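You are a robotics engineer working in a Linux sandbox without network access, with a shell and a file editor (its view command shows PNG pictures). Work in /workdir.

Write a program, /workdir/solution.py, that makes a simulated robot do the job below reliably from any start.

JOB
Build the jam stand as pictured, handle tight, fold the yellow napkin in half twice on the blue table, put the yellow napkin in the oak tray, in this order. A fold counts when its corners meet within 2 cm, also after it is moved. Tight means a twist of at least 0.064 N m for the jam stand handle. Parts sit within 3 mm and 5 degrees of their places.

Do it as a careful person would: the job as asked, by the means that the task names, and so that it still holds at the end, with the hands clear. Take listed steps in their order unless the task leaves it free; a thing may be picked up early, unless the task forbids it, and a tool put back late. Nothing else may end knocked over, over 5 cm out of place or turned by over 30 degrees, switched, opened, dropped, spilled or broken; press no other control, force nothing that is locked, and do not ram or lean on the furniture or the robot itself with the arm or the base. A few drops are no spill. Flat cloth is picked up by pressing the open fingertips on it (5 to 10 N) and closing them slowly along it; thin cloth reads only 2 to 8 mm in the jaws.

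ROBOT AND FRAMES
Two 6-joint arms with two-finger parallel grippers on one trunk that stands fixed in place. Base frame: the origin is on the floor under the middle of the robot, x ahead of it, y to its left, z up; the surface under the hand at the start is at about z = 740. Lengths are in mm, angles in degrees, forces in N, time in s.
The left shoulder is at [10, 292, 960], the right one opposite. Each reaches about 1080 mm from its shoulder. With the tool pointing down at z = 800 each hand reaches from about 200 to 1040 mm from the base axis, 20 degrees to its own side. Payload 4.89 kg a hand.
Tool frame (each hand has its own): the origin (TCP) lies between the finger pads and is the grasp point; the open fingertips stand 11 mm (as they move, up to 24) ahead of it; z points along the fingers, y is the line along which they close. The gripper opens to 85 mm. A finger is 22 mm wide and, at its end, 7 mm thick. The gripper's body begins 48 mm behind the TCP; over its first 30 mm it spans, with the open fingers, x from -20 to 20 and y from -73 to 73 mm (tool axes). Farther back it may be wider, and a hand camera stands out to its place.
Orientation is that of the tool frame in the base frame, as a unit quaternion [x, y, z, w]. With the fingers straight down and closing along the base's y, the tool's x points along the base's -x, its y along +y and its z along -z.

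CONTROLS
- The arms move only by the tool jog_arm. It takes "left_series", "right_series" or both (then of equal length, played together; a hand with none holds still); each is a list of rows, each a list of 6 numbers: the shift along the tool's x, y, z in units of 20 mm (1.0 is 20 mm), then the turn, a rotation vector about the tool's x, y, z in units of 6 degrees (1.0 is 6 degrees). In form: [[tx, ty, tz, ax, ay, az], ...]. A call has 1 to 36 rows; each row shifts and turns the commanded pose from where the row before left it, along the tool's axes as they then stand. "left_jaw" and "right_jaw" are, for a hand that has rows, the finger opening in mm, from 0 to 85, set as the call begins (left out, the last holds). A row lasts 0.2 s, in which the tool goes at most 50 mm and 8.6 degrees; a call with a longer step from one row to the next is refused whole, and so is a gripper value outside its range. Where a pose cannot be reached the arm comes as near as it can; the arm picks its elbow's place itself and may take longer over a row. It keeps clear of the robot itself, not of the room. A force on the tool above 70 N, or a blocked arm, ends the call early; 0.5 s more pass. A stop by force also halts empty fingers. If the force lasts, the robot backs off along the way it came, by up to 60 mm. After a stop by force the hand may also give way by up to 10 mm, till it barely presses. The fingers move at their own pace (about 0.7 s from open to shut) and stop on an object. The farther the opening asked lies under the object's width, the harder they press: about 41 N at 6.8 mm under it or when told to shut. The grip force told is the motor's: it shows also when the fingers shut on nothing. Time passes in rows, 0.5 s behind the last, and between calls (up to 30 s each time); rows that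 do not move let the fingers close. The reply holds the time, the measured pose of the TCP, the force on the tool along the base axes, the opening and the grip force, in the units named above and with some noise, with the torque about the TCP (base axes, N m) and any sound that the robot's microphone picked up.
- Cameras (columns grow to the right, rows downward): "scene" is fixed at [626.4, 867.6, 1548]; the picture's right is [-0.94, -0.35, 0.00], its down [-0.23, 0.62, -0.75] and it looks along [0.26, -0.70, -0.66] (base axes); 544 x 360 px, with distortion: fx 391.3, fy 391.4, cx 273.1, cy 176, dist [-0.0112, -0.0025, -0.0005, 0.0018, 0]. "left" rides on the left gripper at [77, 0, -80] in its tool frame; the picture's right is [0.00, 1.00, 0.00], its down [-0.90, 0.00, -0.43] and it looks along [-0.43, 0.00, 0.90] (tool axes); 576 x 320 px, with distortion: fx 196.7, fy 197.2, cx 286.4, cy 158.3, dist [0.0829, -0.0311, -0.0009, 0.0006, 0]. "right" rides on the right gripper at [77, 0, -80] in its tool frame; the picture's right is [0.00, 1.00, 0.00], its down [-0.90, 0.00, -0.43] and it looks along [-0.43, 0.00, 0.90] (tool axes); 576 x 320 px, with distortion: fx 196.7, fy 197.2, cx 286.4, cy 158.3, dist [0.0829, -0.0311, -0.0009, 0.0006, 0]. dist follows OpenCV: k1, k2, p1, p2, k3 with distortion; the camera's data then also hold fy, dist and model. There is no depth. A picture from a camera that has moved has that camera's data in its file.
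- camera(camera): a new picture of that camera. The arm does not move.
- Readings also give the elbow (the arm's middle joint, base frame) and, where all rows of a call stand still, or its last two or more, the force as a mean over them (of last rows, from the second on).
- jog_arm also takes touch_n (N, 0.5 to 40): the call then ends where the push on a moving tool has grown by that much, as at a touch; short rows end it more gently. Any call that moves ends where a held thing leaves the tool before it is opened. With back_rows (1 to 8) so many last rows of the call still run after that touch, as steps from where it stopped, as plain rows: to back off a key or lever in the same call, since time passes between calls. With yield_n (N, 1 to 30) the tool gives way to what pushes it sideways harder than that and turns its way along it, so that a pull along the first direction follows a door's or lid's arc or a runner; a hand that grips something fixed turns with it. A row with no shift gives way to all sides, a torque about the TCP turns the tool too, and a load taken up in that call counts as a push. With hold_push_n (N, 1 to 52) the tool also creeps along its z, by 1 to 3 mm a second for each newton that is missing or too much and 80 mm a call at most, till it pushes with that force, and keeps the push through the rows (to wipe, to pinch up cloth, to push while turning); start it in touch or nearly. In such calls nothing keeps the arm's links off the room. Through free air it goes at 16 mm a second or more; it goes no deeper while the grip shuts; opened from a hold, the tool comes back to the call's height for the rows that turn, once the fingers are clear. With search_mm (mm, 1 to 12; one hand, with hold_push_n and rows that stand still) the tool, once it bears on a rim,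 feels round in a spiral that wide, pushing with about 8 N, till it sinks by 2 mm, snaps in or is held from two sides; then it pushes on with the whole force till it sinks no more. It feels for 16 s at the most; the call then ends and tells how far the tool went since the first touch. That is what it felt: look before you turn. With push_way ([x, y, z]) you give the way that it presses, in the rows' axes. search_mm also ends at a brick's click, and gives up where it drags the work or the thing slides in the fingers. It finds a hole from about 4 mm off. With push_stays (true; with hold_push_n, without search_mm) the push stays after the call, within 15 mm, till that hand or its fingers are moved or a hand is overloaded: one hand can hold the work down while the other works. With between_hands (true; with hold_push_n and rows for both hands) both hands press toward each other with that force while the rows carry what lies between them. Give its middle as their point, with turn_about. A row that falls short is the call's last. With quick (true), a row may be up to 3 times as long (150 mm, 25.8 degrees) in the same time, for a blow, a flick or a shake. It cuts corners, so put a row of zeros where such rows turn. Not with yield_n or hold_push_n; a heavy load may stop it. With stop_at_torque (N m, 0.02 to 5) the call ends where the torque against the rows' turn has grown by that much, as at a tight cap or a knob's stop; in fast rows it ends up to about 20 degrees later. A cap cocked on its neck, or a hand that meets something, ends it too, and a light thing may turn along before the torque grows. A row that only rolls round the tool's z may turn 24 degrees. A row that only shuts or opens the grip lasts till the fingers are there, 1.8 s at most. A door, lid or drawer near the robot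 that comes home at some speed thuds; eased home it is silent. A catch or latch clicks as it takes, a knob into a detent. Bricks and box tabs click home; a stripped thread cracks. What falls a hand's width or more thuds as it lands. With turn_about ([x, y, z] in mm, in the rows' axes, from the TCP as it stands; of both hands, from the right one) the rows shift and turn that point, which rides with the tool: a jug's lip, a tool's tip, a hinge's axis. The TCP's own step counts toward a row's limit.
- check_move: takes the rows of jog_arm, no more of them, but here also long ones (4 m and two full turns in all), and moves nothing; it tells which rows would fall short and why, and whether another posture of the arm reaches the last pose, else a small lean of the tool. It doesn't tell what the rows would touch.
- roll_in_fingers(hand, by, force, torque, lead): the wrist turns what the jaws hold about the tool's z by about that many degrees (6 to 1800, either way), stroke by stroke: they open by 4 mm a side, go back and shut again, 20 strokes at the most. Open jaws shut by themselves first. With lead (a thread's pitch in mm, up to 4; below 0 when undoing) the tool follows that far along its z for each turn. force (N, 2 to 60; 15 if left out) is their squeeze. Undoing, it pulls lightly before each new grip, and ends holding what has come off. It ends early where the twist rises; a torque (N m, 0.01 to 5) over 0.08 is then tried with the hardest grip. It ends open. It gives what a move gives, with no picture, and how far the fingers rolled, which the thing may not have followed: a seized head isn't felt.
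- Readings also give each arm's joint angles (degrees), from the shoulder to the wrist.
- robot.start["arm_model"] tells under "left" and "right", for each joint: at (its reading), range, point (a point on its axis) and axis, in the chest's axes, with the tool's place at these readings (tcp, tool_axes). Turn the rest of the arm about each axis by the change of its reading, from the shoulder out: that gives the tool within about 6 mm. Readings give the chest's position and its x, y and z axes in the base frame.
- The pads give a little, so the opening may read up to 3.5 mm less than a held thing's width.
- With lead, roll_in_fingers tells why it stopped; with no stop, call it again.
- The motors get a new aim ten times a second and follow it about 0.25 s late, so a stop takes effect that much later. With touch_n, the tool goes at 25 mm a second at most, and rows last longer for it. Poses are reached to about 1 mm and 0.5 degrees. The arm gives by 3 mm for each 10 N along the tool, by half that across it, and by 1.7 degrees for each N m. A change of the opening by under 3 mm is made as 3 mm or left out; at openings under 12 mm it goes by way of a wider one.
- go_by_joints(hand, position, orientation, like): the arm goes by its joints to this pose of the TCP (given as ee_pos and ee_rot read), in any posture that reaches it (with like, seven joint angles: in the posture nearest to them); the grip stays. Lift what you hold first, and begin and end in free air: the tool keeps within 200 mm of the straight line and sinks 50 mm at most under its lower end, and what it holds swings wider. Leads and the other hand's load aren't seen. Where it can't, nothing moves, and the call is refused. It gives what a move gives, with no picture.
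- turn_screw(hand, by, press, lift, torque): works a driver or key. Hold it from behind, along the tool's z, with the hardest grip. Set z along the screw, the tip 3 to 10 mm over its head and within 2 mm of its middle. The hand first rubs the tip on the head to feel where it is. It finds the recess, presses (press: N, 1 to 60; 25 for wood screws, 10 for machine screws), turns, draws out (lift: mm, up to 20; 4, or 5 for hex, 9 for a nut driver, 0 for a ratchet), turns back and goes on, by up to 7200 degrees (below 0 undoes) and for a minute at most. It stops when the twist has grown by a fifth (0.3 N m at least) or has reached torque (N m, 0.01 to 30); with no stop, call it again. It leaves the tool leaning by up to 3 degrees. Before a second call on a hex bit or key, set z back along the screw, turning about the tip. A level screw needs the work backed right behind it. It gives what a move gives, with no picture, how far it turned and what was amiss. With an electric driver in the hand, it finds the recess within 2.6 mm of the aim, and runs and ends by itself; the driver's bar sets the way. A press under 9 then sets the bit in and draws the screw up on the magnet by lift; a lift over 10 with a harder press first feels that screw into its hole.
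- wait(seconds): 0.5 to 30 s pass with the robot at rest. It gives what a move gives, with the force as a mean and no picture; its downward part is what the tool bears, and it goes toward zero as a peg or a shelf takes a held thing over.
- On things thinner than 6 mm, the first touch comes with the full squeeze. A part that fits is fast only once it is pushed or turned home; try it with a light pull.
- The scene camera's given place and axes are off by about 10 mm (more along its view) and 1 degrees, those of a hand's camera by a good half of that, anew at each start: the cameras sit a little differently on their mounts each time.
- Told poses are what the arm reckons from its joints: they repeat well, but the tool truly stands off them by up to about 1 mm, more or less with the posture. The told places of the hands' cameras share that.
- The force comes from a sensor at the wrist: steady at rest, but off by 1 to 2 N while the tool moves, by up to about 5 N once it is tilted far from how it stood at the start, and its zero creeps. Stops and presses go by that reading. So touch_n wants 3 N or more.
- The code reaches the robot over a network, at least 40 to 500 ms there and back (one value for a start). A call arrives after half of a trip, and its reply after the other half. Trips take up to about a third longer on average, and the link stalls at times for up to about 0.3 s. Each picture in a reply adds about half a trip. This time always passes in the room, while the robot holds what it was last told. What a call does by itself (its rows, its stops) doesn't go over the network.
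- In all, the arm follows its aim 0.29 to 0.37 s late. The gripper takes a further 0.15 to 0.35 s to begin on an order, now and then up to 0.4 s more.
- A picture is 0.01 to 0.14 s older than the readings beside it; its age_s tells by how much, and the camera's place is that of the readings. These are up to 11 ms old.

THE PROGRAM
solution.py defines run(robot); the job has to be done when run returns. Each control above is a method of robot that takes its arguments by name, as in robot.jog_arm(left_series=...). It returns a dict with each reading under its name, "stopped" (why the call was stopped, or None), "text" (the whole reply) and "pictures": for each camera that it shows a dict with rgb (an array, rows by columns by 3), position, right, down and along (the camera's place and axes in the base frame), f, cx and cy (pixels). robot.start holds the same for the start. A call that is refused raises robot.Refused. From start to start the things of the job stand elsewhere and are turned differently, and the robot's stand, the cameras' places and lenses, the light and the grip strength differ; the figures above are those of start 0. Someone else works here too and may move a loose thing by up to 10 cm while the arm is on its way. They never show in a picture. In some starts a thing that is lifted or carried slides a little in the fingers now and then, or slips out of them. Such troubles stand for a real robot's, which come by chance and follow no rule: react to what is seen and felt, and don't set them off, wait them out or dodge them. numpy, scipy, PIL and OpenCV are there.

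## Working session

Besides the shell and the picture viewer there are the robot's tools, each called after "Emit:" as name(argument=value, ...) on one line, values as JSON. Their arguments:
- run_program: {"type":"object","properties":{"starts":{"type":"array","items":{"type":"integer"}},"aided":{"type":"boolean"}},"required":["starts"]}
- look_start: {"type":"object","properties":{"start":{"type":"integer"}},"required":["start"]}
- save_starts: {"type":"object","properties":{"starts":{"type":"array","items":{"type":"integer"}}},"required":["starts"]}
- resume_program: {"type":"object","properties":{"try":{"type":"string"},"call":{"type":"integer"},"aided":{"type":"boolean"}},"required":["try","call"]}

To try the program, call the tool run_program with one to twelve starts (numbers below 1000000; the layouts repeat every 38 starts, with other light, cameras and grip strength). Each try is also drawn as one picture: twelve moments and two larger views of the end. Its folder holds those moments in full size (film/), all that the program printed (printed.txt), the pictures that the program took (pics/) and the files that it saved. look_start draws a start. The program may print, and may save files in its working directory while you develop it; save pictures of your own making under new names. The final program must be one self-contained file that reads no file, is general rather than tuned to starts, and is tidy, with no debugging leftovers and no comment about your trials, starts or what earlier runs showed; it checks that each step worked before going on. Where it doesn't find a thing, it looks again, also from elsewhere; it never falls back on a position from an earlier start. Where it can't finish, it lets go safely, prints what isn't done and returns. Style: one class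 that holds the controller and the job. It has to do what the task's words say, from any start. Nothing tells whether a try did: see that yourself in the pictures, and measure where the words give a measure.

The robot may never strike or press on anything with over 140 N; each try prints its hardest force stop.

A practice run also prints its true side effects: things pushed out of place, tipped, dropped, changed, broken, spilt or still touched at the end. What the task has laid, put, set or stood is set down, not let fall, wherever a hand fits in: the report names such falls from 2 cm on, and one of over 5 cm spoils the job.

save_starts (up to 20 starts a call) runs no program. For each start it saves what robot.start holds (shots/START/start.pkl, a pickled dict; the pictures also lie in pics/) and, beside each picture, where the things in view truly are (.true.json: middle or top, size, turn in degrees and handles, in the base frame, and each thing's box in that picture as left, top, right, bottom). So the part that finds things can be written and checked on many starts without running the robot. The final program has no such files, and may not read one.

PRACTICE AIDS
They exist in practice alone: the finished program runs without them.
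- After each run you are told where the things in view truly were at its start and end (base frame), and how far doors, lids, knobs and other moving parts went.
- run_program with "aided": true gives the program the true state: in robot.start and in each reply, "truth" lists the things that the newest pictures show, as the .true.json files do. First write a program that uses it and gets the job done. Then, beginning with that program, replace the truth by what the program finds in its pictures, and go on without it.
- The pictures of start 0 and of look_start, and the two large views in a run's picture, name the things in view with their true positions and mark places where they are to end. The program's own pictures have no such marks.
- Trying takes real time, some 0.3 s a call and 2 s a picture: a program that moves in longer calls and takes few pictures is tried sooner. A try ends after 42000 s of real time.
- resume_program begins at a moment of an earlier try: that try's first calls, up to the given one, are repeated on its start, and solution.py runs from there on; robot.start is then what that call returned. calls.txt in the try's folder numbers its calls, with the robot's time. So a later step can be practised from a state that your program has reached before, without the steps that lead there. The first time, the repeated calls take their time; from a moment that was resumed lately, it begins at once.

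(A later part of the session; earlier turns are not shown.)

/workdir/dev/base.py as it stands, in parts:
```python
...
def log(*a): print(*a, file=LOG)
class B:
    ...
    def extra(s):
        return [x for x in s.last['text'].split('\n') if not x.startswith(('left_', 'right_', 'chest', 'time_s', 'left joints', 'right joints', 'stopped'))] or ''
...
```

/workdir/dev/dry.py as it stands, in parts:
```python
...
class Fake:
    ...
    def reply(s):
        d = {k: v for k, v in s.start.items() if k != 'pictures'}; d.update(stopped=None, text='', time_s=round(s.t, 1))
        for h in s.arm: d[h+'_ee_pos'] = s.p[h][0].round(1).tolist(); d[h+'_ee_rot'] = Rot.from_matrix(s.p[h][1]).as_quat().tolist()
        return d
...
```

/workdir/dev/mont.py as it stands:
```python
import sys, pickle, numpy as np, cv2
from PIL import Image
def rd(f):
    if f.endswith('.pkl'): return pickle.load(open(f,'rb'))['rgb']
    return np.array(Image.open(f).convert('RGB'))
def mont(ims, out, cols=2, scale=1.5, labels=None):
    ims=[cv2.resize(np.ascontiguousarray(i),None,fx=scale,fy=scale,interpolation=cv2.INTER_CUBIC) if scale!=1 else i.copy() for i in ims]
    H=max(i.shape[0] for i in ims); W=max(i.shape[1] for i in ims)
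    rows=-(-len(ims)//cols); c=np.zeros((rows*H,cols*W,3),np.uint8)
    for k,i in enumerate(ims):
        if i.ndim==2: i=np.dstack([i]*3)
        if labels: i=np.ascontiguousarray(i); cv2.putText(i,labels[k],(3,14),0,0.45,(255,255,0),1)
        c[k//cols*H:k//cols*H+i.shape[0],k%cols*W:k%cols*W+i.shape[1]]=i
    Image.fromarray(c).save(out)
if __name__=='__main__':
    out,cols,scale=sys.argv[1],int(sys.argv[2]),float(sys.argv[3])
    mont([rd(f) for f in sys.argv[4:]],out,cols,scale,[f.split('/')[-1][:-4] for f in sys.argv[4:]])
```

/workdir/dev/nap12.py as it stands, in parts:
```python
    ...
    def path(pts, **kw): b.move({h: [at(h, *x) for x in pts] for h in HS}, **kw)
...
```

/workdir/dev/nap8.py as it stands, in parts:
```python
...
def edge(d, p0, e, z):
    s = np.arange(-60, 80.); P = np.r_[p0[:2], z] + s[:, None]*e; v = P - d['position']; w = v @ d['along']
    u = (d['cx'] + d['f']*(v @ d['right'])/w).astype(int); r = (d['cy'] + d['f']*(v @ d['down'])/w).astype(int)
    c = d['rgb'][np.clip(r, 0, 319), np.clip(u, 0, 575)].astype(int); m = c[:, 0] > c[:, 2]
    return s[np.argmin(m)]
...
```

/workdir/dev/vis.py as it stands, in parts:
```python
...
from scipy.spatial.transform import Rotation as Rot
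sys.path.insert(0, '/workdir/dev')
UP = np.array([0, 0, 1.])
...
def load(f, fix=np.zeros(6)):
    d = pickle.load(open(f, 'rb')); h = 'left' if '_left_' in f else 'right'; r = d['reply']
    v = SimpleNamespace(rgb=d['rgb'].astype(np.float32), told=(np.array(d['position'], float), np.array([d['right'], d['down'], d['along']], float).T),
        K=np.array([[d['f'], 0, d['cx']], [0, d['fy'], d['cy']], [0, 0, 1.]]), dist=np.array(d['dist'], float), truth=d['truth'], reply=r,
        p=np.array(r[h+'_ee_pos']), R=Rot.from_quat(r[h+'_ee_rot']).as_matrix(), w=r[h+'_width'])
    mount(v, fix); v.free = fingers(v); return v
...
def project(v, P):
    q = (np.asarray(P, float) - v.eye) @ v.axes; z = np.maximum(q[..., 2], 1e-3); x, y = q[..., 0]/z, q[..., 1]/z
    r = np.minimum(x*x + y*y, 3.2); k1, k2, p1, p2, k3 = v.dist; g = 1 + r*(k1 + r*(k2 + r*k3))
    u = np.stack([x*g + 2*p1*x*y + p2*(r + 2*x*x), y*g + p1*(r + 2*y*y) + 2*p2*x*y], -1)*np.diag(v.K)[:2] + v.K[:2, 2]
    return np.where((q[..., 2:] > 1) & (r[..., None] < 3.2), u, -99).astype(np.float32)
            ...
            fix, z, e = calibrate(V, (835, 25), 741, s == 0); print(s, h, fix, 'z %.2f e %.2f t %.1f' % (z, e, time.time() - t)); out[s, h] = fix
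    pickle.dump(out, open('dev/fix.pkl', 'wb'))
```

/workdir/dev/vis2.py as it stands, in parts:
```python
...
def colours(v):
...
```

View /workdir/view/a.png

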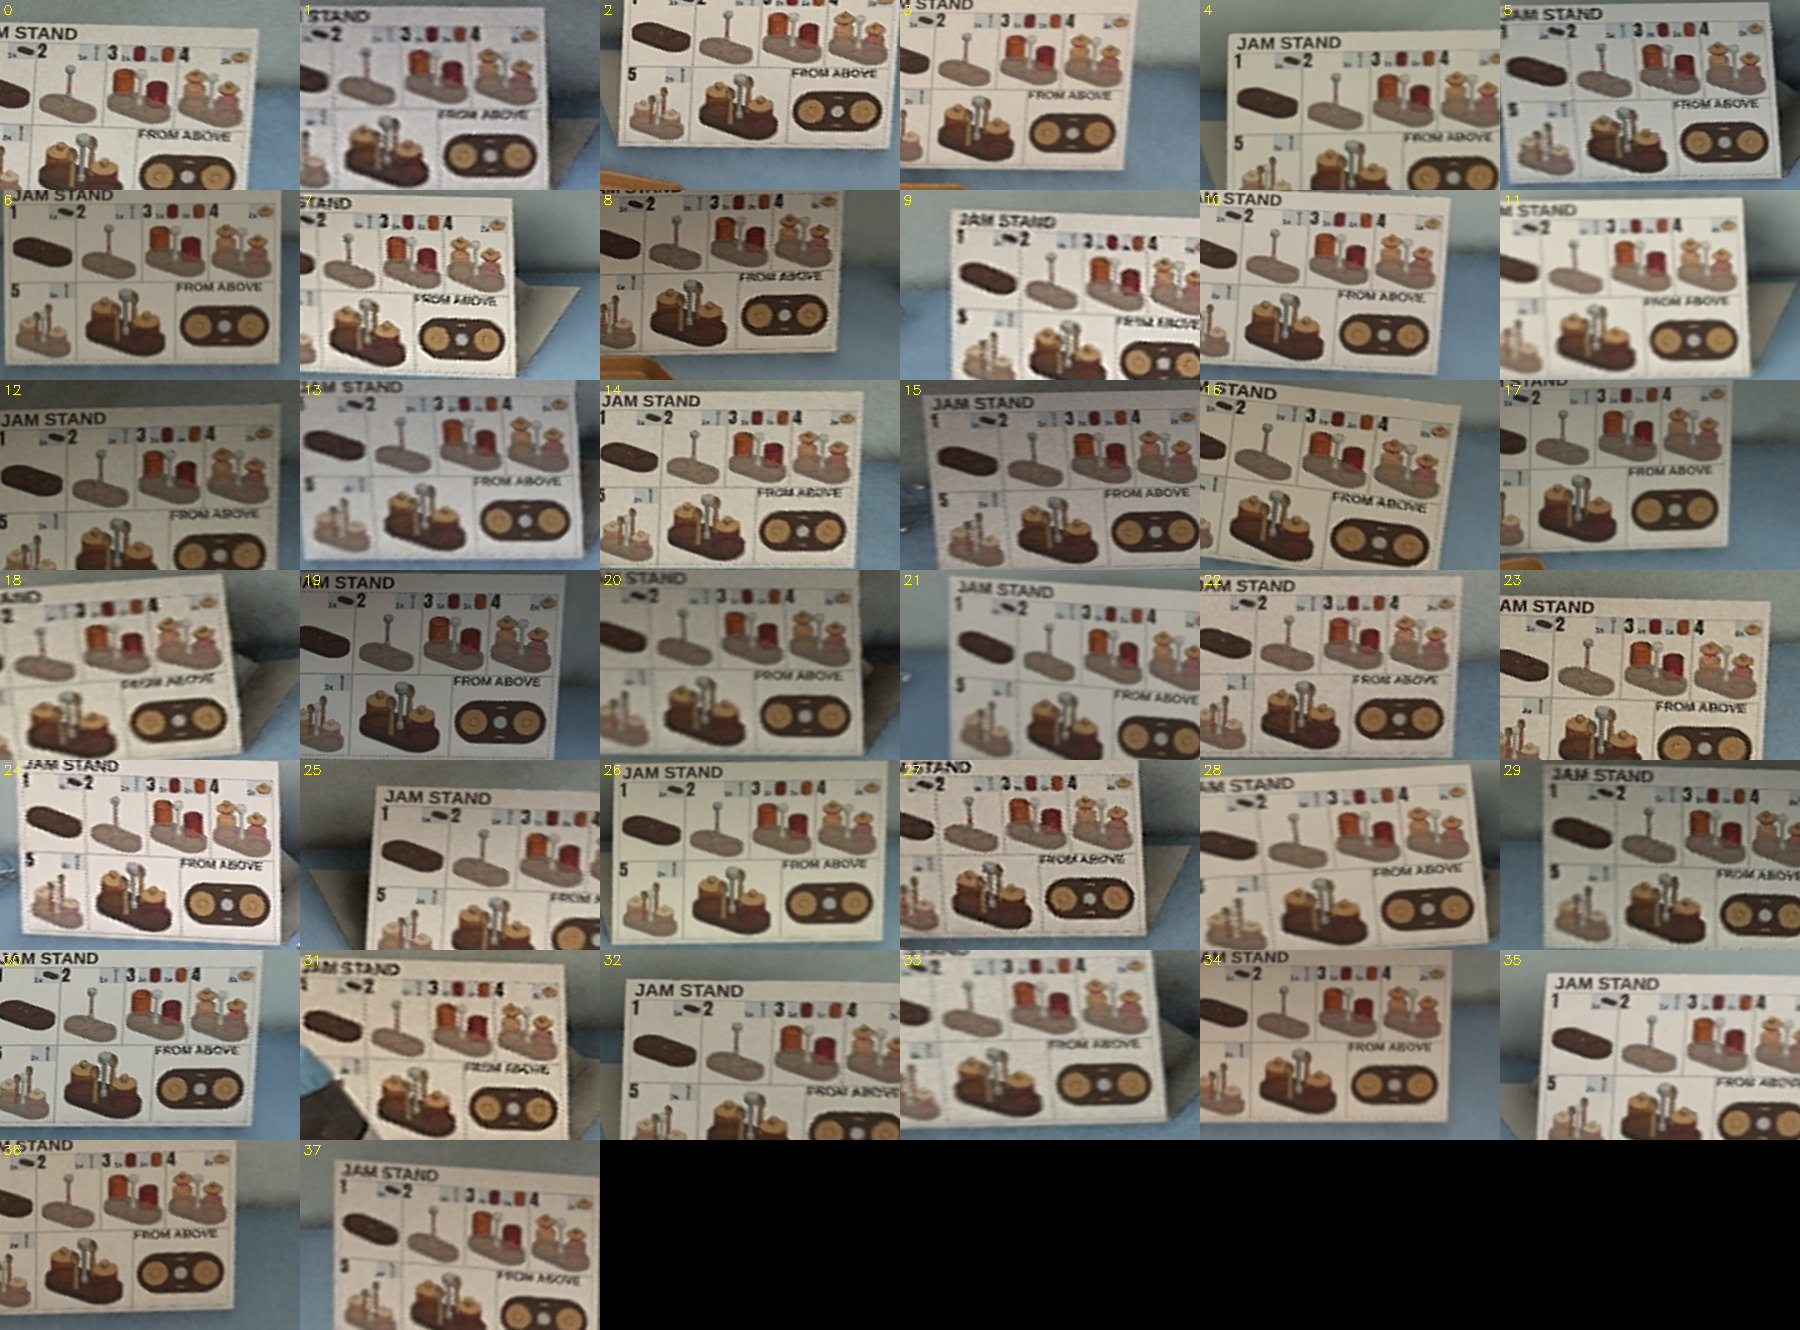

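```bash
cd /workdir && python3 - <<'E'
import pickle, glob, numpy as np, json
for d in sorted(glob.glob('runs/01[0-8]_start*')):
    last={}
    for f in sorted(glob.glob(d+'/p*.pkl')):
        p=pickle.load(open(f,'rb'))
        for t in p['truth'] or []:
            n=t['name']
            if n in('jam stand base','spoon block','marmalade pot','raspberry jam pot','jam stand handle','napkin tray'):
                c=np.array(t.get('centre',t.get('top')))
                if n in last and np.linalg.norm(c-last[n][0])>15: print(d,f.split('/')[-1],n,last[n],c,t['yaw'], p['reply']['right_ee_pos'])
                last[n]=(c,t['yaw'])
E
cat > /tmp/c.py <<'E'
import sys; sys.path.insert(0,'/workdir/dev')
from vis import *
from mont import mont
F=pickle.load(open('dev/fix.pkl','rb'))
def side(f,s,c,half,zr,lying=None):
    v=load(f,F[s,'right']); c=np.array(c,float); d=c-v.eye; d[2]=0; e=np.cross(d,UP); e/=np.linalg.norm(e)
    U,W=np.meshgrid(np.arange(-half,half,.2),np.arange(zr[1],zr[0],-.2)); P=c*[1,1,0]+U[...,None]*e+W[...,None]*UP
    im=cv2.remap(v.rgb,project(v,P),None,cv2.INTER_CUBIC).clip(0,255).astype(np.uint8)
    for z in range(zr[0],zr[1],10): cv2.line(im,(0,int((zr[1]-z)*5)),(12,int((zr[1]-z)*5)),(0,255,0)); cv2.putText(im,str(z),(14,int((zr[1]-z)*5)+4),0,.35,(0,255,0))
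    for u in range(-30,31,10): cv2.line(im,(int((u+half)*5),0),(int((u+half)*5),12),(0,255,0))
    return im
r='runs/009_start'
mont([side(r+'0/p09_right_back.pkl',0,(684,-293,0),35,(740,890)), side(r+'0/p09_right_back.pkl',0,(822,-463,0),35,(740,890)), side(r+'0/p09_right_back.pkl',0,(796,-308,0),35,(740,890)), side(r+'0/p06_right_above.pkl',0,(686,-294,0),35,(740,890)), side(r+'0/p33_right_end.pkl',0,(654,-294,0),35,(740,890))],'view/a.png',5,1)
E
python3 /tmp/c.py
```

```text
runs/010_start11 p07_left_laid3.pkl napkin tray (array([852., 367., 745.]), -83.0) [846. 386. 795.] -84.0 [598.6, -202.1, 950.4]
runs/010_start11 p08_left_tray.pkl napkin tray (array([846., 386., 795.]), -84.0) [844. 391. 745.] -83.0 [599.6, -201.3, 950.0]
runs/012_start0 p02_right_shut.pkl jam stand base (array([ 686., -294.,  755.]), -94.0) [ 668. -307.  755.] -121.0 [671.0, -94.2, 783.1]
runs/015_start3 p08_left_laid3.pkl napkin tray (array([939., 374., 745.]), -91.0) [963. 397. 745.] -90.0 [559.4, -199.3, 949.6]
runs/015_start6 p08_left_laid3.pkl napkin tray (array([904., 417., 745.]), -74.0) [912. 431. 745.] -74.0 [559.1, -199.7, 950.1]
runs/015_start7 p08_left_laid3.pkl napkin tray (array([881., 395., 745.]), -89.0) [897. 451. 745.] -93.0 [559.3, -200.1, 950.3]
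runs/017_start2 p19_left_open.pkl jam stand base (array([ 679., -274.,  755.]), -85.0) [ 659. -364.  755.] -81.0 [755.4, -135.0, 771.2]
runs/017_start2 p26_left_laid4.pkl napkin tray (array([921., 396., 745.]), -102.0) [939. 422. 745.] -107.0 [638.4, -149.8, 947.5]
runs/018_start11 p02_left_open.pkl jam stand base (array([ 690., -272.,  755.]), -93.0) [ 661. -312.  755.] -92.0 [759.6, -135.3, 771.1]
```

View /workdir/view/a.png

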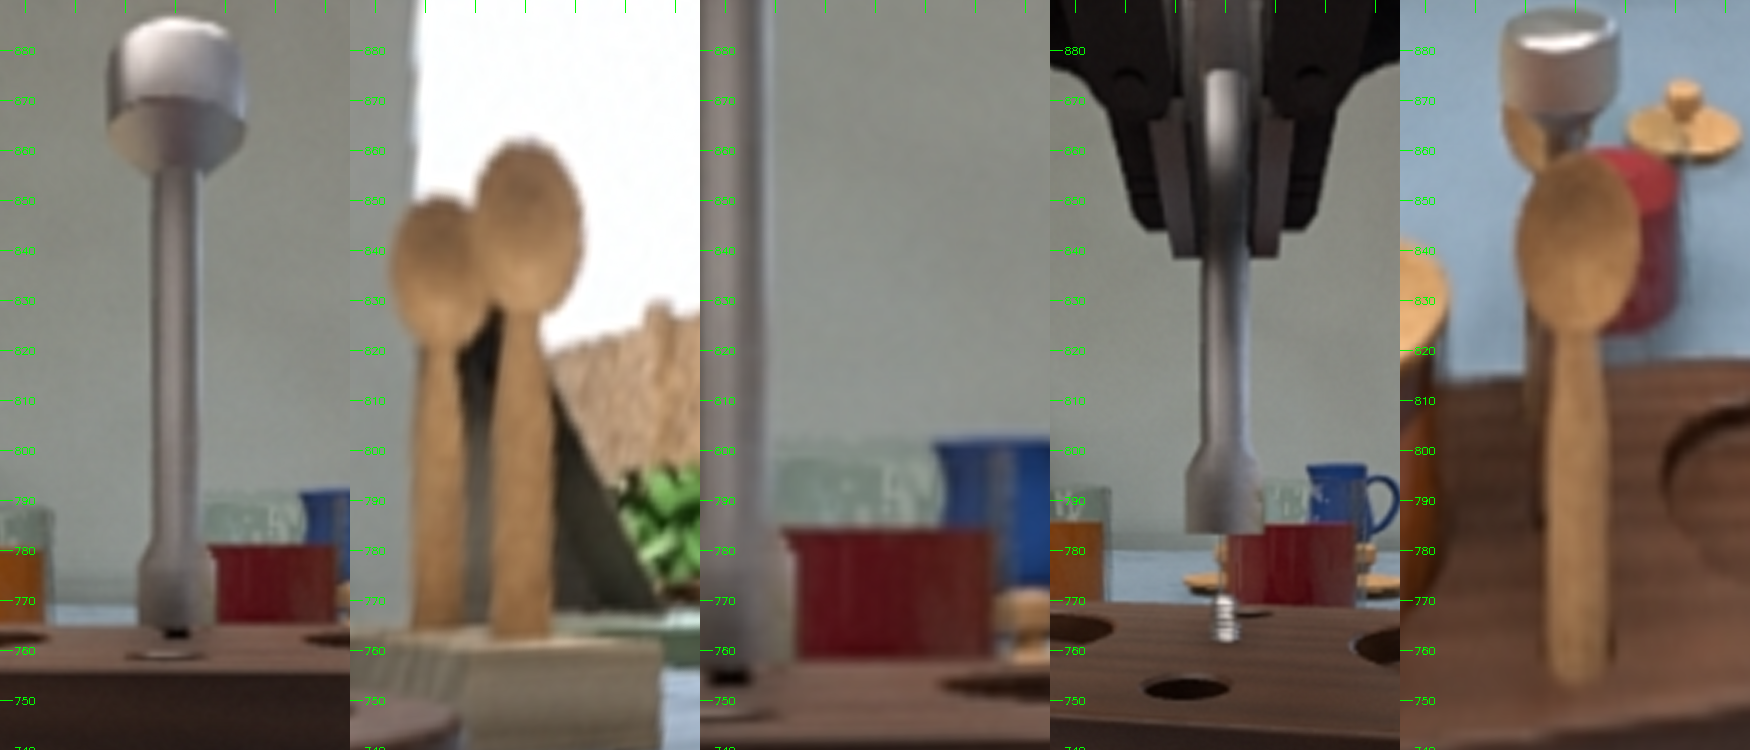

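```bash
mkdir -p /workdir/src && cd /workdir && cat > src/a_head.py <<'E'
"""Builds the jam stand, folds the napkin in half twice and lays it in the tray.

Lengths are in mm, angles in degrees, forces in N. The place of a thing is [x, y, z, yaw],
with z at its foot. The pose of a hand is (position of the TCP, rotation matrix).
"""
from types import SimpleNamespace

import cv2
import numpy as np
from scipy.ndimage import gaussian_filter1d
from scipy.optimize import least_squares
from scipy.spatial.transform import Rotation

TABLE = 740.0
UP = np.array([0.0, 0.0, 1.0])
DOWN = np.diag([-1.0, 1.0, -1.0])
HANDS = ('left', 'right')
SIDE = {'left': 1, 'right': -1}


def spin(axis, angle):
    return Rotation.from_rotvec(unit(axis) * angle, degrees=True).as_matrix()


def rx(angle):
    return spin((1, 0, 0), angle)


def ry(angle):
    return spin((0, 1, 0), angle)


def rz(angle):
    return spin((0, 0, 1), angle)


def unit(vector):
    return np.asarray(vector, float) / np.linalg.norm(vector, axis=-1, keepdims=True)


def apart(a, b):
    """Level distance between two points or places."""
    return np.hypot(a[0] - b[0], a[1] - b[1])


def wrap(angle, period):
    return (angle + period / 2) % period - period / 2


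def shifted(place, offset):
    """The place that lies at an offset in the axes of another one."""
    return np.r_[place[:3] + rz(place[3]) @ offset, place[3]]


def solid(*levels, straight=(0, 0)):
    """Corners of a convex body from (height, radius) levels, round or with straight sides."""
    return np.array([rz(90 * quarter + angle)[:, 0] * radius + (x * straight[0] / 2, y * straight[1] / 2, height)
                     for height, radius in levels
                     for quarter, (x, y) in enumerate(((1, 1), (-1, 1), (-1, -1), (1, -1)))
                     for angle in range(0, 91, 10)])


def shape(bodies, colour, level, period=0):
    """A thing to look for: convex bodies, colour, height of its widest part, symmetry in yaw."""
    return SimpleNamespace(bodies=bodies, colour=colour, level=level, period=period)


def lying(bodies, slope, height):
    """A long thing laid along x with its middle at the origin."""
    return [(body - 58 * UP) @ ry(90 - slope).T + height * UP for body in bodies]


# Parts of the stand. The base is long in y, the spoon block in x.
BASE_TOP, RECESS_FLOOR, HOLE_FLOOR, STUD = 22, 13, 6, 9
RECESS_AT, HOLE_AT, BLOCK_HOLE_AT = 53, 32, 26
POT_HEIGHT, LID_PLUG, LONG = 60, 6, 116
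POTS = {'marmalade': 1, 'raspberry': -1}
HANDLE = [solid((0, 8), (11, 8), (18, 5)), solid((18, 5), (93, 5)), solid((93, 5), (99, 14), (112, 14), (116, 9))]
SPOON = [solid((0, 4.5), (3, 6), (62, 6), (84, 4.5)),
         solid(*[(99 - 17 * np.cos(a), 12 * np.sin(a)) for a in np.linspace(0, np.pi, 9)]) * (0.35, 1, 1)]
GLASS = [solid((0, 28), (POT_HEIGHT, 28))]
JAM = [solid((44, 24))]
SHAPES = {
    'base': shape([solid((0, 46), (2, 47), (20, 47), (22, 46), straight=(0, 92))], 'walnut', 22, 180),
    'block': shape([solid((0, 1), (22, 1), straight=(98, 38))], 'ash', 22, 180),
    'lid': shape([solid((6, 28), (10, 28)), solid((12, 9), (27, 9), (29, 6))], 'beech', 10),
    'marmalade': shape(JAM, 'marmalade', 44),
    'raspberry': shape(JAM, 'raspberry', 44),
    'handle': shape(lying(HANDLE, 3.4, 11.3), 'steel', 11, 360),
    'standing handle': shape(HANDLE, 'steel', 112),
    'spoon': shape(SPOON, 'beech', 99, 180),
    'lying spoon': shape(lying(SPOON, 0, 6), 'beech', 6, 360),
    'tray': shape([solid((0, 18), (35, 22), straight=(216, 216))], 'oak', 35, 90),
}


class Job:
    """The controller of both arms and the job that they do."""

    class Hitch(Exception):
        """A step did not go as it should."""

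E
cat > src/b_vision.py <<'E'
    # ---- Seeing ----

    def make_view(self, hand, picture):
        """A picture with its camera, the pixels not hidden by the fingers and its colour classes."""
        view = SimpleNamespace(
            rgb=picture['rgb'].astype(np.float32), lens=picture['dist'],
            focal=np.array([picture['f'], picture['fy']]), centre=np.array([picture['cx'], picture['cy']]),
            told=(np.array(picture['position']), np.array([picture[k] for k in ('right', 'down', 'along')]).T))
        self.mount(view, self.mounting[hand])
        p, R = self.pose(hand)
        half, tip = self.width(hand) / 2, self.tip(self.width(hand))
        links = ([(14, half - 3, tip + 4), (14, half + 12, tip + 4), (16, half - 4, tip - 45), (16, half + 22, tip - 45)],
                 [(18, half - 4, tip - 38), (18, half + 26, tip - 30), (22, 0, -52), (22, half + 42, -42)])
        view.free = ~self.cover(view, [p + np.array([(e * x, s * y, z) for x, y, z in link for e in (1, -1)]) @ R.T
                                       for link in links for s in (1, -1)])
        self.classify(hand, view)
        return view

    def classify(self, hand, view):
        """Sorts the pixels by their colour against that of the blue table."""
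        logs = np.log(cv2.GaussianBlur(view.rgb, (0, 0), 0.7) + 8)
        tones = np.dstack([logs[..., 0] - logs[..., 2], logs[..., 0] - logs[..., 1], logs.mean(2)])
        if hand not in self.blue:
            found, seen = self.sample(view, tones, self.grid(view.eye, 450, TABLE, 8))
            found = found[seen & (found[..., 0] > -0.7)]
            self.blue[hand] = np.median(found[found[:, 0] < np.percentile(found[:, 0], 8) + 0.12], 0)
        blue = self.blue[hand]
        warm, red, light = np.moveaxis(tones - blue, 2, 0)
        view.warm = warm.astype(np.float32)
        view.edge = (((view.rgb[..., 0] + 8) * np.exp(-blue[0]) - view.rgb[..., 2] - 8) / np.exp(blue[2])).astype(np.float32)
        view.colours = {name: mask.astype(np.float32) for name, mask in {
            'table': abs(warm) < 0.25,
            'steel': (warm > 0.1) & (warm < 0.36) & (light > -0.6),
            'walnut': (warm > 0.4) & (warm < 1) & (red > 0.52 * warm) & (red < 0.8 * warm) & (light < -0.1),
            'marmalade': ((warm > 1.2) & (red > 0.55) & (red < 0.62 * warm)
                          | (warm > 0.5) & (red > 0.55 * warm) & (red < 0.8 * warm) & (light > 0.05)),
            'raspberry': (warm > 0.3) & (red > 0.82 * warm),
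            'beech': (warm > 0.62) & (warm < 1.02) & (abs(red - 0.46 * warm) < 0.045),
            'ash': (warm > 0.42) & (warm < 0.95) & (abs(red - 0.47 * warm) < 0.045),
            'oak': (warm > 0.88) & (warm < 1.3) & (abs(red - 0.435 * warm) < 0.055),
            'cloth': (warm > 0.33) & (red < 0.16 + 0.2 * warm) & (light > -0.6)}.items()}

    @staticmethod
    def mount(view, error):
        """Places the camera of a view, given the shift and turn by which it is off its told place."""
        view.eye = view.told[0] + view.told[1] @ error[:3]
        view.axes = view.told[1] @ Rotation.from_rotvec(error[3:], degrees=True).as_matrix()

    @staticmethod
    def project(view, points):
        """Pixels of points in the base frame; far outside the picture where they can't be in it."""
        local = (points - view.eye) @ view.axes
        x, y = np.moveaxis(local[..., :2] / np.maximum(local[..., 2:], 1), -1, 0)
        k1, k2, p1, p2, k3 = view.lens
        r = np.minimum(x * x + y * y, 2.8)
        gain = 1 + r * (k1 + r * (k2 + r * k3))
        bent = np.stack([x * gain + 2 * p1 * x * y + p2 * (r + 2 * x * x),
                         y * gain + 2 * p2 * x * y + p1 * (r + 2 * y * y)], -1)
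        return np.clip(bent * view.focal + view.centre, -9999, 9999).astype(np.float32)

    def cover(self, view, bodies):
        """The pixels that convex bodies cover."""
        mask = np.zeros(view.rgb.shape[:2], np.uint8)
        for body in bodies:
            cv2.fillConvexPoly(mask, cv2.convexHull(np.int32(self.project(view, body) * 8)), 1, shift=3)
        return mask > 0

    def sample(self, view, image, points, free=None):
        """Values of an image at a table of points, and which of these are in sight."""
        pixels = self.project(view, points)
        free = view.free if free is None else free
        return (cv2.remap(image, pixels, None, cv2.INTER_LINEAR, borderMode=cv2.BORDER_REPLICATE),
                cv2.remap(np.uint8(free), pixels, None, cv2.INTER_NEAREST) > 0)

    @staticmethod
    def grid(centre, half, z, step):
        steps = np.arange(-half, half + step / 2, step)
        x, y = np.meshgrid(centre[0] + steps, centre[1] + steps, indexing='ij')
        return np.dstack([x, y, np.full_like(x, z)])

    @staticmethod
    def placed(bodies, place):
        return [body @ rz(place[3]).T + place[:3] for body in bodies]

    def outline(self, view, bodies):
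        """Points all round the silhouettes of convex bodies, with their outward normals."""
        points, normals = [], []
        for body in bodies:
            local = (body - view.eye) @ view.axes
            flat = np.float32(local[:, :2] / local[:, 2:] * view.focal)
            hull = cv2.convexHull(flat, returnPoints=False)[:, 0]
            hull = np.r_[hull, hull[0]]
            run = np.r_[0, np.cumsum(np.linalg.norm(np.diff(flat[hull], axis=0), axis=1))]
            stops = np.arange(1, run[-1], max(2, run[-1] / 200))
            before, at, after = (np.transpose([np.interp(stops + d, run, c) for c in body[hull].T]) for d in (-1, 0, 1))
            normal = unit(np.cross(after - before, at - view.eye))
            points.append(at)
            normals.append(normal * np.sign(((at - body.mean(0)) * normal).sum(1))[:, None])
        return np.vstack(points), np.vstack(normals)

    def fit(self, view, name, guess, hidden=(), play=(20, 20, 0, 20), reach=7):
        """Moves a shape onto the edges in a view.

        hidden: bodies that may stand in front of it. play: how far each number of the guess may be off.
        Returns the place and the share of the outline in sight that lies on an edge.
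        """
        kind, place, grow = SHAPES[name], np.array(guess, float), 0.0
        free = view.free & ~(cv2.dilate(np.uint8(self.cover(view, hidden)), np.ones((5, 5), np.uint8)) > 0)
        stiff = 4 / np.maximum(np.r_[np.multiply(play, (1, 1, 1, kind.period > 0)), 1], 1e-3) ** 2
        for span in (reach, reach / 2 + 1, 3, 2.5):
            bodies = self.placed(kind.bodies, place)
            if ((np.vstack(bodies) - view.eye) @ view.axes[:, 2]).min() < 20:
                return place, 0.0
            points, normals = self.outline(view, bodies)
            pixel = np.linalg.norm(points - view.eye, axis=1).mean() / view.focal[0]
            step, margin = pixel / 4, 10
            offsets = np.arange(-int(span / step) - margin, int(span / step) + margin + 1) * step + grow
            values, seen = self.sample(view, view.edge, points[:, None] + offsets[:, None] * normals[:, None], free)
            outer = self.sample(view, view.edge, (points + 2 * pixel * normals)[None], ~self.cover(view, bodies))[1][0]
            seen = seen.all(1) & outer
            if seen.sum() < max(12, 0.2 * outer.sum()):
                return place, 0.0
            fall = -gaussian_filter1d(values[seen], 3, axis=1, order=1)[:, margin:-margin]
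            best, sharp = fall.argmax(1), fall.max(1)
            real = (best > 0) & (best < fall.shape[1] - 1) & (sharp > max(0.25 * np.median(sharp), 0.004))
            if real.sum() < 10:
                return place, 0.0
            off, normals, arms = offsets[margin:][best[real]], normals[seen][real], points[seen][real] - place[:3]
            rates = np.c_[normals, np.radians(np.cross(arms, normals)[:, 2]), np.ones(len(off))]
            weights = np.ones(len(off))
            for k in range(8):
                change = np.linalg.solve(rates.T * weights @ rates + np.diag(stiff),
                                         rates.T * weights @ off - stiff * np.r_[place - guess, 0])
                miss = off - rates @ change
                weights = 1 / (1 + (miss / max(0.4 * pixel, span / 2 ** k)) ** 2)
            place, grow = place + change[:4], change[4]
        return place, (abs(miss) < max(0.8, 0.8 * pixel)).sum() / seen.sum()

    def candidates(self, view, name, centre, reach, z=TABLE):
        """Rough places, with scores, where a patch of a thing's colour has its form."""
        kind = SHAPES[name]
        size = np.linalg.norm(np.vstack(kind.bodies)[:, :2], axis=1).max()
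        step = max(2.0, size / 40)
        half = int((size + 12) / step) + 1
        points = self.grid(centre, reach + size, z + kind.level, step)
        own, seen = self.sample(view, view.colours[kind.colour], points)
        seen = np.float32(seen)
        rim = cv2.getStructuringElement(cv2.MORPH_ELLIPSE, (2 * int(max(10 / step, 3)) + 1,) * 2)
        yaws, scores = np.arange(0, max(kind.period, 1), 6), []

        def share(kernel):
            total, count = (cv2.filter2D(image, -1, kernel / kernel.sum(), borderType=cv2.BORDER_CONSTANT)
                            for image in (own * seen, seen))
            return total / np.maximum(count, 0.7)

        for yaw in yaws:
            inside = np.zeros((2 * half + 1,) * 2, np.uint8)
            for body in self.placed(kind.bodies, np.array([0, 0, 0, yaw])):
                cv2.fillConvexPoly(inside, cv2.convexHull(np.int32((body[:, 1::-1] / step + half) * 8)), 1, shift=3)
            scores.append(share(inside) - share(cv2.dilate(inside, rim) - inside))
        score, turn, found = np.max(scores, 0), yaws[np.argmax(scores, 0)], []
        score[abs(points[..., :2] - centre[:2]).max(2) > reach] = 0
        while score.max() > 0.3 and len(found) < 4:
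            at = np.unravel_index(score.argmax(), score.shape)
            found.append((np.r_[points[at], turn[at]] - [0, 0, kind.level, 0], score[at]))
            score[np.linalg.norm(points - points[at], axis=2) < min(1.5 * size, 60)] = 0
        return found

E
cat > dev/h.py <<'E'
"""offline harness"""
import sys, pickle, glob, numpy as np, os
sys.path.insert(0,'/workdir/dev')
np.set_printoptions(precision=2, suppress=True, linewidth=200)
src=''.join(open(f).read() for f in sorted(glob.glob('/workdir/src/[a-y]_*.py')))
exec(compile(src,'job','exec'), globals())
FIX=pickle.load(open('/workdir/dev/fix.pkl','rb'))
class Off(Job):
    def __init__(s): s.mounting={h:np.zeros(6) for h in HANDS}; s.blue={}
    def pose(s,h): return np.array(s.reply[h+'_ee_pos']), Rotation.from_quat(s.reply[h+'_ee_rot']).as_matrix()
    def width(s,h): return s.reply[h+'_width']
    @staticmethod
    def tip(w): return np.interp(w, [0, 20, 40, 60, 85], [24.5, 24, 22.5, 19, 11])
    def load(s,f):
        d=pickle.load(open(f,'rb')); h='left' if '_left' in os.path.basename(f) else 'right'; s.reply=d['reply']
        if 'mounting' in d: s.mounting=d['mounting']
        if 'blue' in d: s.blue=dict(d['blue'])
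        v=s.make_view(h,d); v.truth=d.get('truth') or []; v.reply=d['reply']; return v
def job(s):
    j=Off(); j.mounting={h:FIX[s,h] for h in HANDS}; j.load(f'/workdir/runs/017_start{s}/p01_right_cal.pkl'); j.load(f'/workdir/runs/017_start{s}/p09_left_cal.pkl'); return j
NAMES = dict(base='jam stand base', block='spoon block', lid='jam pot lid', marmalade='marmalade pot', raspberry='raspberry jam pot', handle='jam stand handle', tray='napkin tray', spoon='jam spoon')
NAMES['standing handle']='jam stand handle'; NAMES['lying spoon']='jam spoon'
def true(T,k):
    out=[]
    for t in T:
        if t['name']==NAMES[k]:
            if k in('handle','lying spoon') and t['tilt']<45 or k in('standing handle','spoon') and t['tilt']>45: continue
            c=t.get('centre',t.get('top')); z=740 if k in('tray','handle','lying spoon') else t['foot_top_z'][0]
            out.append(np.r_[c[:2],z,t['yaw']+90])
    return out
def draw(j,v,items,scale=3):
    im=cv2.resize(v.rgb.astype(np.uint8),None,fx=scale,fy=scale,interpolation=cv2.INTER_CUBIC)
    for n,p in items:
        for u in j.project(v,j.outline(v,j.placed(SHAPES[n].bodies,p))[0]): cv2.circle(im,tuple(int(x) for x in (u+.5)*scale),0,(0,255,0),-1)
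    cs,_=cv2.findContours(np.uint8(~v.free),0,1); cv2.drawContours(im,[c*scale for c in cs],-1,(255,0,255),1)
    return im
E
cat > /tmp/t1.py <<'E'
import sys; sys.path.insert(0,'/workdir/dev')
from h import *
import time
J={s:job(s) for s in (0,1,2,3,4,5,6,8,11,14)}
for k in sys.argv[1:]:
    print('==',k); kind=SHAPES[k]
    for tag in (('p01','p04','p07','p08') if k!='tray' else ('p01','p09','p15')):
        E=[];extra=[];miss=0;t0=time.time()
        for s,j in J.items():
            for f in glob.glob(f'runs/017_start{s}/{tag}_*.pkl'):
                v=j.load(f); T=true(v.truth,k); got=0
                for p,sc in j.candidates(v,k,np.array([870,380 if k=='tray' else -300]),260):
                    q,good=j.fit(v,k,p); t=[t for t in T if apart(q,t)<10]
                    if t: d=q-t[0]; d[3]=wrap(d[3],kind.period or 1e-9); E.append(np.r_[d[[0,1,3]],sc,good]); got+=1
                    else: extra.append((round(float(sc),2),round(float(good),2)))
                miss+=len(T)-got
        E=np.array(E)
        if len(E): print(tag,len(E),'miss',miss,'mean',E.mean(0),'sd',E.std(0)[:3],'min',E.min(0)[3:],'extra',sorted(extra,key=lambda e:-e[0]-e[1])[:4],'%.2fs'%((time.time()-t0)/10))
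E
python3 /tmp/t1.py base block lid marmalade raspberry handle tray
```

```text
== base
p01 10 miss 0 mean [ 0.05 -0.03 -0.43  0.91  0.8 ] sd [0.58 0.66 0.31] min [0.89 0.75] extra [(0.38, 0.51), (0.42, 0.35), (0.4, 0.37), (0.44, 0.32)] 0.56s
p04 8 miss 2 mean [-0.44 -3.5   1.43  0.52  0.96] sd [1.07 1.67 1.47] min [0.36 0.88] extra [(0.53, 0.39), (0.49, 0.4), (0.5, 0.29), (0.49, 0.29)] 0.48s
p07 10 miss 0 mean [ 0.02 -0.21 -0.2   0.9   1.  ] sd [0.54 0.5  0.3 ] min [0.78 0.97] extra [(0.4, 0.35), (0.41, 0.33), (0.4, 0.33), (0.41, 0.31)] 0.48s
p08 10 miss 0 mean [-0.06 -0.28 -0.22  0.9   0.99] sd [0.46 0.56 0.28] min [0.74 0.96] extra [(0.38, 0.29), (0.39, 0.27), (0.38, 0.28), (0.38, 0.28)] 0.47s
== block
p07 9 miss 1 mean [ 0.18 -0.29 -0.18  0.81  0.77] sd [1.04 0.55 0.37] min [0.67 0.44] extra [(0.37, 0.94), (0.76, 0.24), (0.39, 0.53), (0.39, 0.52)] 1.54s
p08 3 miss 7 mean [-3.2   0.06  0.26  0.68  0.79] sd [3.91 0.7  0.06] min [0.56 0.55] extra [(0.33, 0.81), (0.37, 0.67), (0.36, 0.56), (0.35, 0.56)] 1.26s
== lid
p01 16 miss 4 mean [-0.46  0.04  0.    0.83  0.95] sd [0.79 0.94 0.  ] min [0.63 0.78] extra [(0.45, 0.0), (0.42, 0.0), (0.34, 0.0)] 0.06s
p04 14 miss 6 mean [-1.21  0.5   0.    0.75  0.99] sd [0.91 0.77 0.  ] min [0.34 0.96] extra [] 0.06s
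p07 20 miss 0 mean [-0.51 -0.3   0.    0.81  0.98] sd [0.87 0.52 0.  ] min [0.77 0.91] extra [(0.36, 0.0), (0.35, 0.0), (0.33, 0.0), (0.33, 0.0)] 0.06s
p08 6 miss 14 mean [ 0.36 -0.4  -0.    0.89  0.99] sd [0.72 0.6  0.  ] min [0.83 0.97] extra [(0.46, 0.0), (0.39, 0.0), (0.37, 0.0), (0.32, 0.0)] 0.05s
== marmalade
p01 9 miss 1 mean [-0.28  0.37  0.    0.82  0.92] sd [0.7  0.75 0.  ] min [0.69 0.72] extra [(0.31, 1.0), (0.51, 0.0), (0.41, 0.0), (0.4, 0.0)] 0.05s
p04 10 miss 0 mean [ 0.03 -0.51  0.    0.9   0.77] sd [0.65 1.59 0.  ] min [0.87 0.48] extra [] 0.05s
p07 10 miss 0 mean [0.86 0.37 0.   0.87 0.83] sd [0.75 0.65 0.  ] min [0.84 0.71] extra [] 0.05s
p08 6 miss 4 mean [ 2.25  0.31 -0.    0.71  0.86] sd [3.21 1.61 0.  ] min [0.35 0.61] extra [(0.31, 0.13)] 0.05s
== raspberry
p01 4 miss 6 mean [-0.77  1.05  0.    0.64  0.99] sd [0.92 0.5  0.  ] min [0.37 0.96] extra [(0.61, 0.38), (0.6, 0.36), (0.56, 0.39), (0.57, 0.35)] 0.05s
p04 1 miss 9 mean [-0.5   0.73  0.    0.78  0.97] sd [0. 0. 0.] min [0.78 0.97] extra [(0.52, 0.42), (0.36, 0.46)] 0.05s
p07 10 miss 0 mean [ 0.99 -0.47  0.    0.9   0.98] sd [0.81 0.45 0.  ] min [0.88 0.84] extra [] 0.05s
p08 10 miss 0 mean [ 0.06 -0.37 -0.    0.85  0.76] sd [0.82 0.54 0.  ] min [0.81 0.62] extra [] 0.05s
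== handle
p01 5 miss 5 mean [   2.53    0.97 -105.13    0.43    0.1 ] sd [  2.09   2.68 140.78] min [0.31 0.  ] extra [(0.38, 0.5), (0.5, 0.37), (0.48, 0.34), (0.44, 0.38)] 0.98s
p04 9 miss 1 mean [  0.53  -0.71 -24.29   0.76   0.76] sd [ 1.09  1.31 53.52] min [0.61 0.5 ] extra [(0.59, 0.51), (0.46, 0.44), (0.49, 0.37), (0.43, 0.37)] 1.12s
p07 10 miss 0 mean [  1.36   1.82 -23.02   0.79   0.74] sd [ 1.23  1.32 52.28] min [0.77 0.65] extra [(0.47, 0.49), (0.41, 0.49), (0.4, 0.49), (0.4, 0.45)] 0.98s
== tray
p01 10 miss 0 mean [1.57 0.84 0.55 0.86 0.75] sd [2.64 4.16 1.  ] min [0.56 0.23] extra [(0.75, 0.62), (0.65, 0.54), (0.67, 0.45), (0.59, 0.41)] 0.19s
p09 7 miss 3 mean [1.78 2.62 0.21 0.93 0.95] sd [2.73 0.91 0.27] min [0.89 0.89] extra [(0.58, 0.74), (0.47, 0.78), (0.68, 0.56), (0.72, 0.44)] 0.19s
p15 9 miss 1 mean [ 1.51 -0.86  0.    0.91  0.9 ] sd [1.49 1.31 0.29] min [0.87 0.71] extra [(0.63, 0.52), (0.66, 0.49), (0.63, 0.51), (0.6, 0.52)] 0.20s
```

```bash
cd /workdir && cat > /tmp/t2.py <<'E'
import sys; sys.path.insert(0,'/workdir/dev')
from h import *
from mont import mont
ims=[]
def one(s,f,k,play=(20,20,0,20),i=0,n=420):
    j=job(s); v=j.load(f); T=true(v.truth,k); t=T[i]; q,g=j.fit(v,k,t,play=play); print(f[5:],k,t,q-t,'%.2f'%g)
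    im=draw(j,v,[(k,q)],4); P=np.vstack(j.placed(SHAPES[k].bodies,q)); u=j.project(v,P)*4; c=(u.min(0)+u.max(0))/2; h=np.ptp(u,axis=0).max()*.62; sc=n/2/h
    ims.append(cv2.warpAffine(cv2.GaussianBlur(im,(0,0),.1),np.array([[sc,0,n/2-sc*c[0]],[0,sc,n/2-sc*c[1]]]),(n,n),flags=cv2.INTER_AREA))
r='runs/009_start0/'
one(0,r+'p04_right_handle.pkl','lid'); one(0,r+'p03_right_handle.pkl','lid'); one(0,r+'p04_right_handle.pkl','handle'); one(0,r+'p03_right_handle.pkl','handle')
one(0,r+'p14_right_pot.pkl','marmalade'); one(0,r+'p14_right_pot.pkl','raspberry'); one(0,r+'p27_right_spoon.pkl','block'); one(0,r+'p27_right_spoon.pkl','spoon',(20,20,10,0))
one(0,r+'p10_right_top.pkl','standing handle',(3,3,10,0)); one(0,r+'p31_right_spoon_above.pkl','base'); one(0,r+'p15_right_pot_above.pkl','base'); one(0,'runs/017_start0/p15_left_tray0.pkl','tray')
mont(ims,'view/a.png',4,1)
E
sed -i 's/,0,(0,255,0),-1)/,1,(0,255,0),-1)/' dev/h.py; python3 /tmp/t2.py
```

```text
009_start0/p04_right_handle.pkl lid [ 920. -272.  740.    8.] [ 1.16  0.95 -0.   -0.  ] 1.00
009_start0/p03_right_handle.pkl lid [ 920. -272.  740.    8.] [ 1.28  0.44 -0.    0.  ] 1.00
009_start0/p04_right_handle.pkl handle [1033. -222.  740.  -76.] [ 0.9  -2.45 -0.   -5.56] 0.57
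009_start0/p03_right_handle.pkl handle [1033. -222.  740.  -76.] [ 0.33  1.6  -0.   -4.79] 0.67
009_start0/p14_right_pot.pkl marmalade [ 827. -198.  740.   -7.] [ 0.6  -0.46  0.   -0.  ] 0.88
009_start0/p14_right_pot.pkl raspberry [ 796. -308.  740.   -9.] [ 0.5   0.51  0.   -0.  ] 1.00
009_start0/p27_right_spoon.pkl block [ 848. -465.  740.   -4.] [ 1.07 -0.1  -0.   -0.18] 0.92
009_start0/p27_right_spoon.pkl spoon [ 822. -463.  746.   -4.] [-2.02 -0.81  0.21 -0.  ] 0.36
009_start0/p10_right_top.pkl standing handle [ 684. -293.  765.   23.] [-0.13  0.06 -0.64  0.  ] 0.28
009_start0/p31_right_spoon_above.pkl base [ 685. -291.  740.    7.] [ 6.87  1.84  0.   -0.98] 0.36
009_start0/p15_right_pot_above.pkl base [ 684. -290.  740.    6.] [ 1.02 -6.03  0.    0.64] 0.61
017_start0/p15_left_tray0.pkl tray [903. 428. 740.   3.] [ 1.74 -1.19 -0.    0.3 ] 0.90
```

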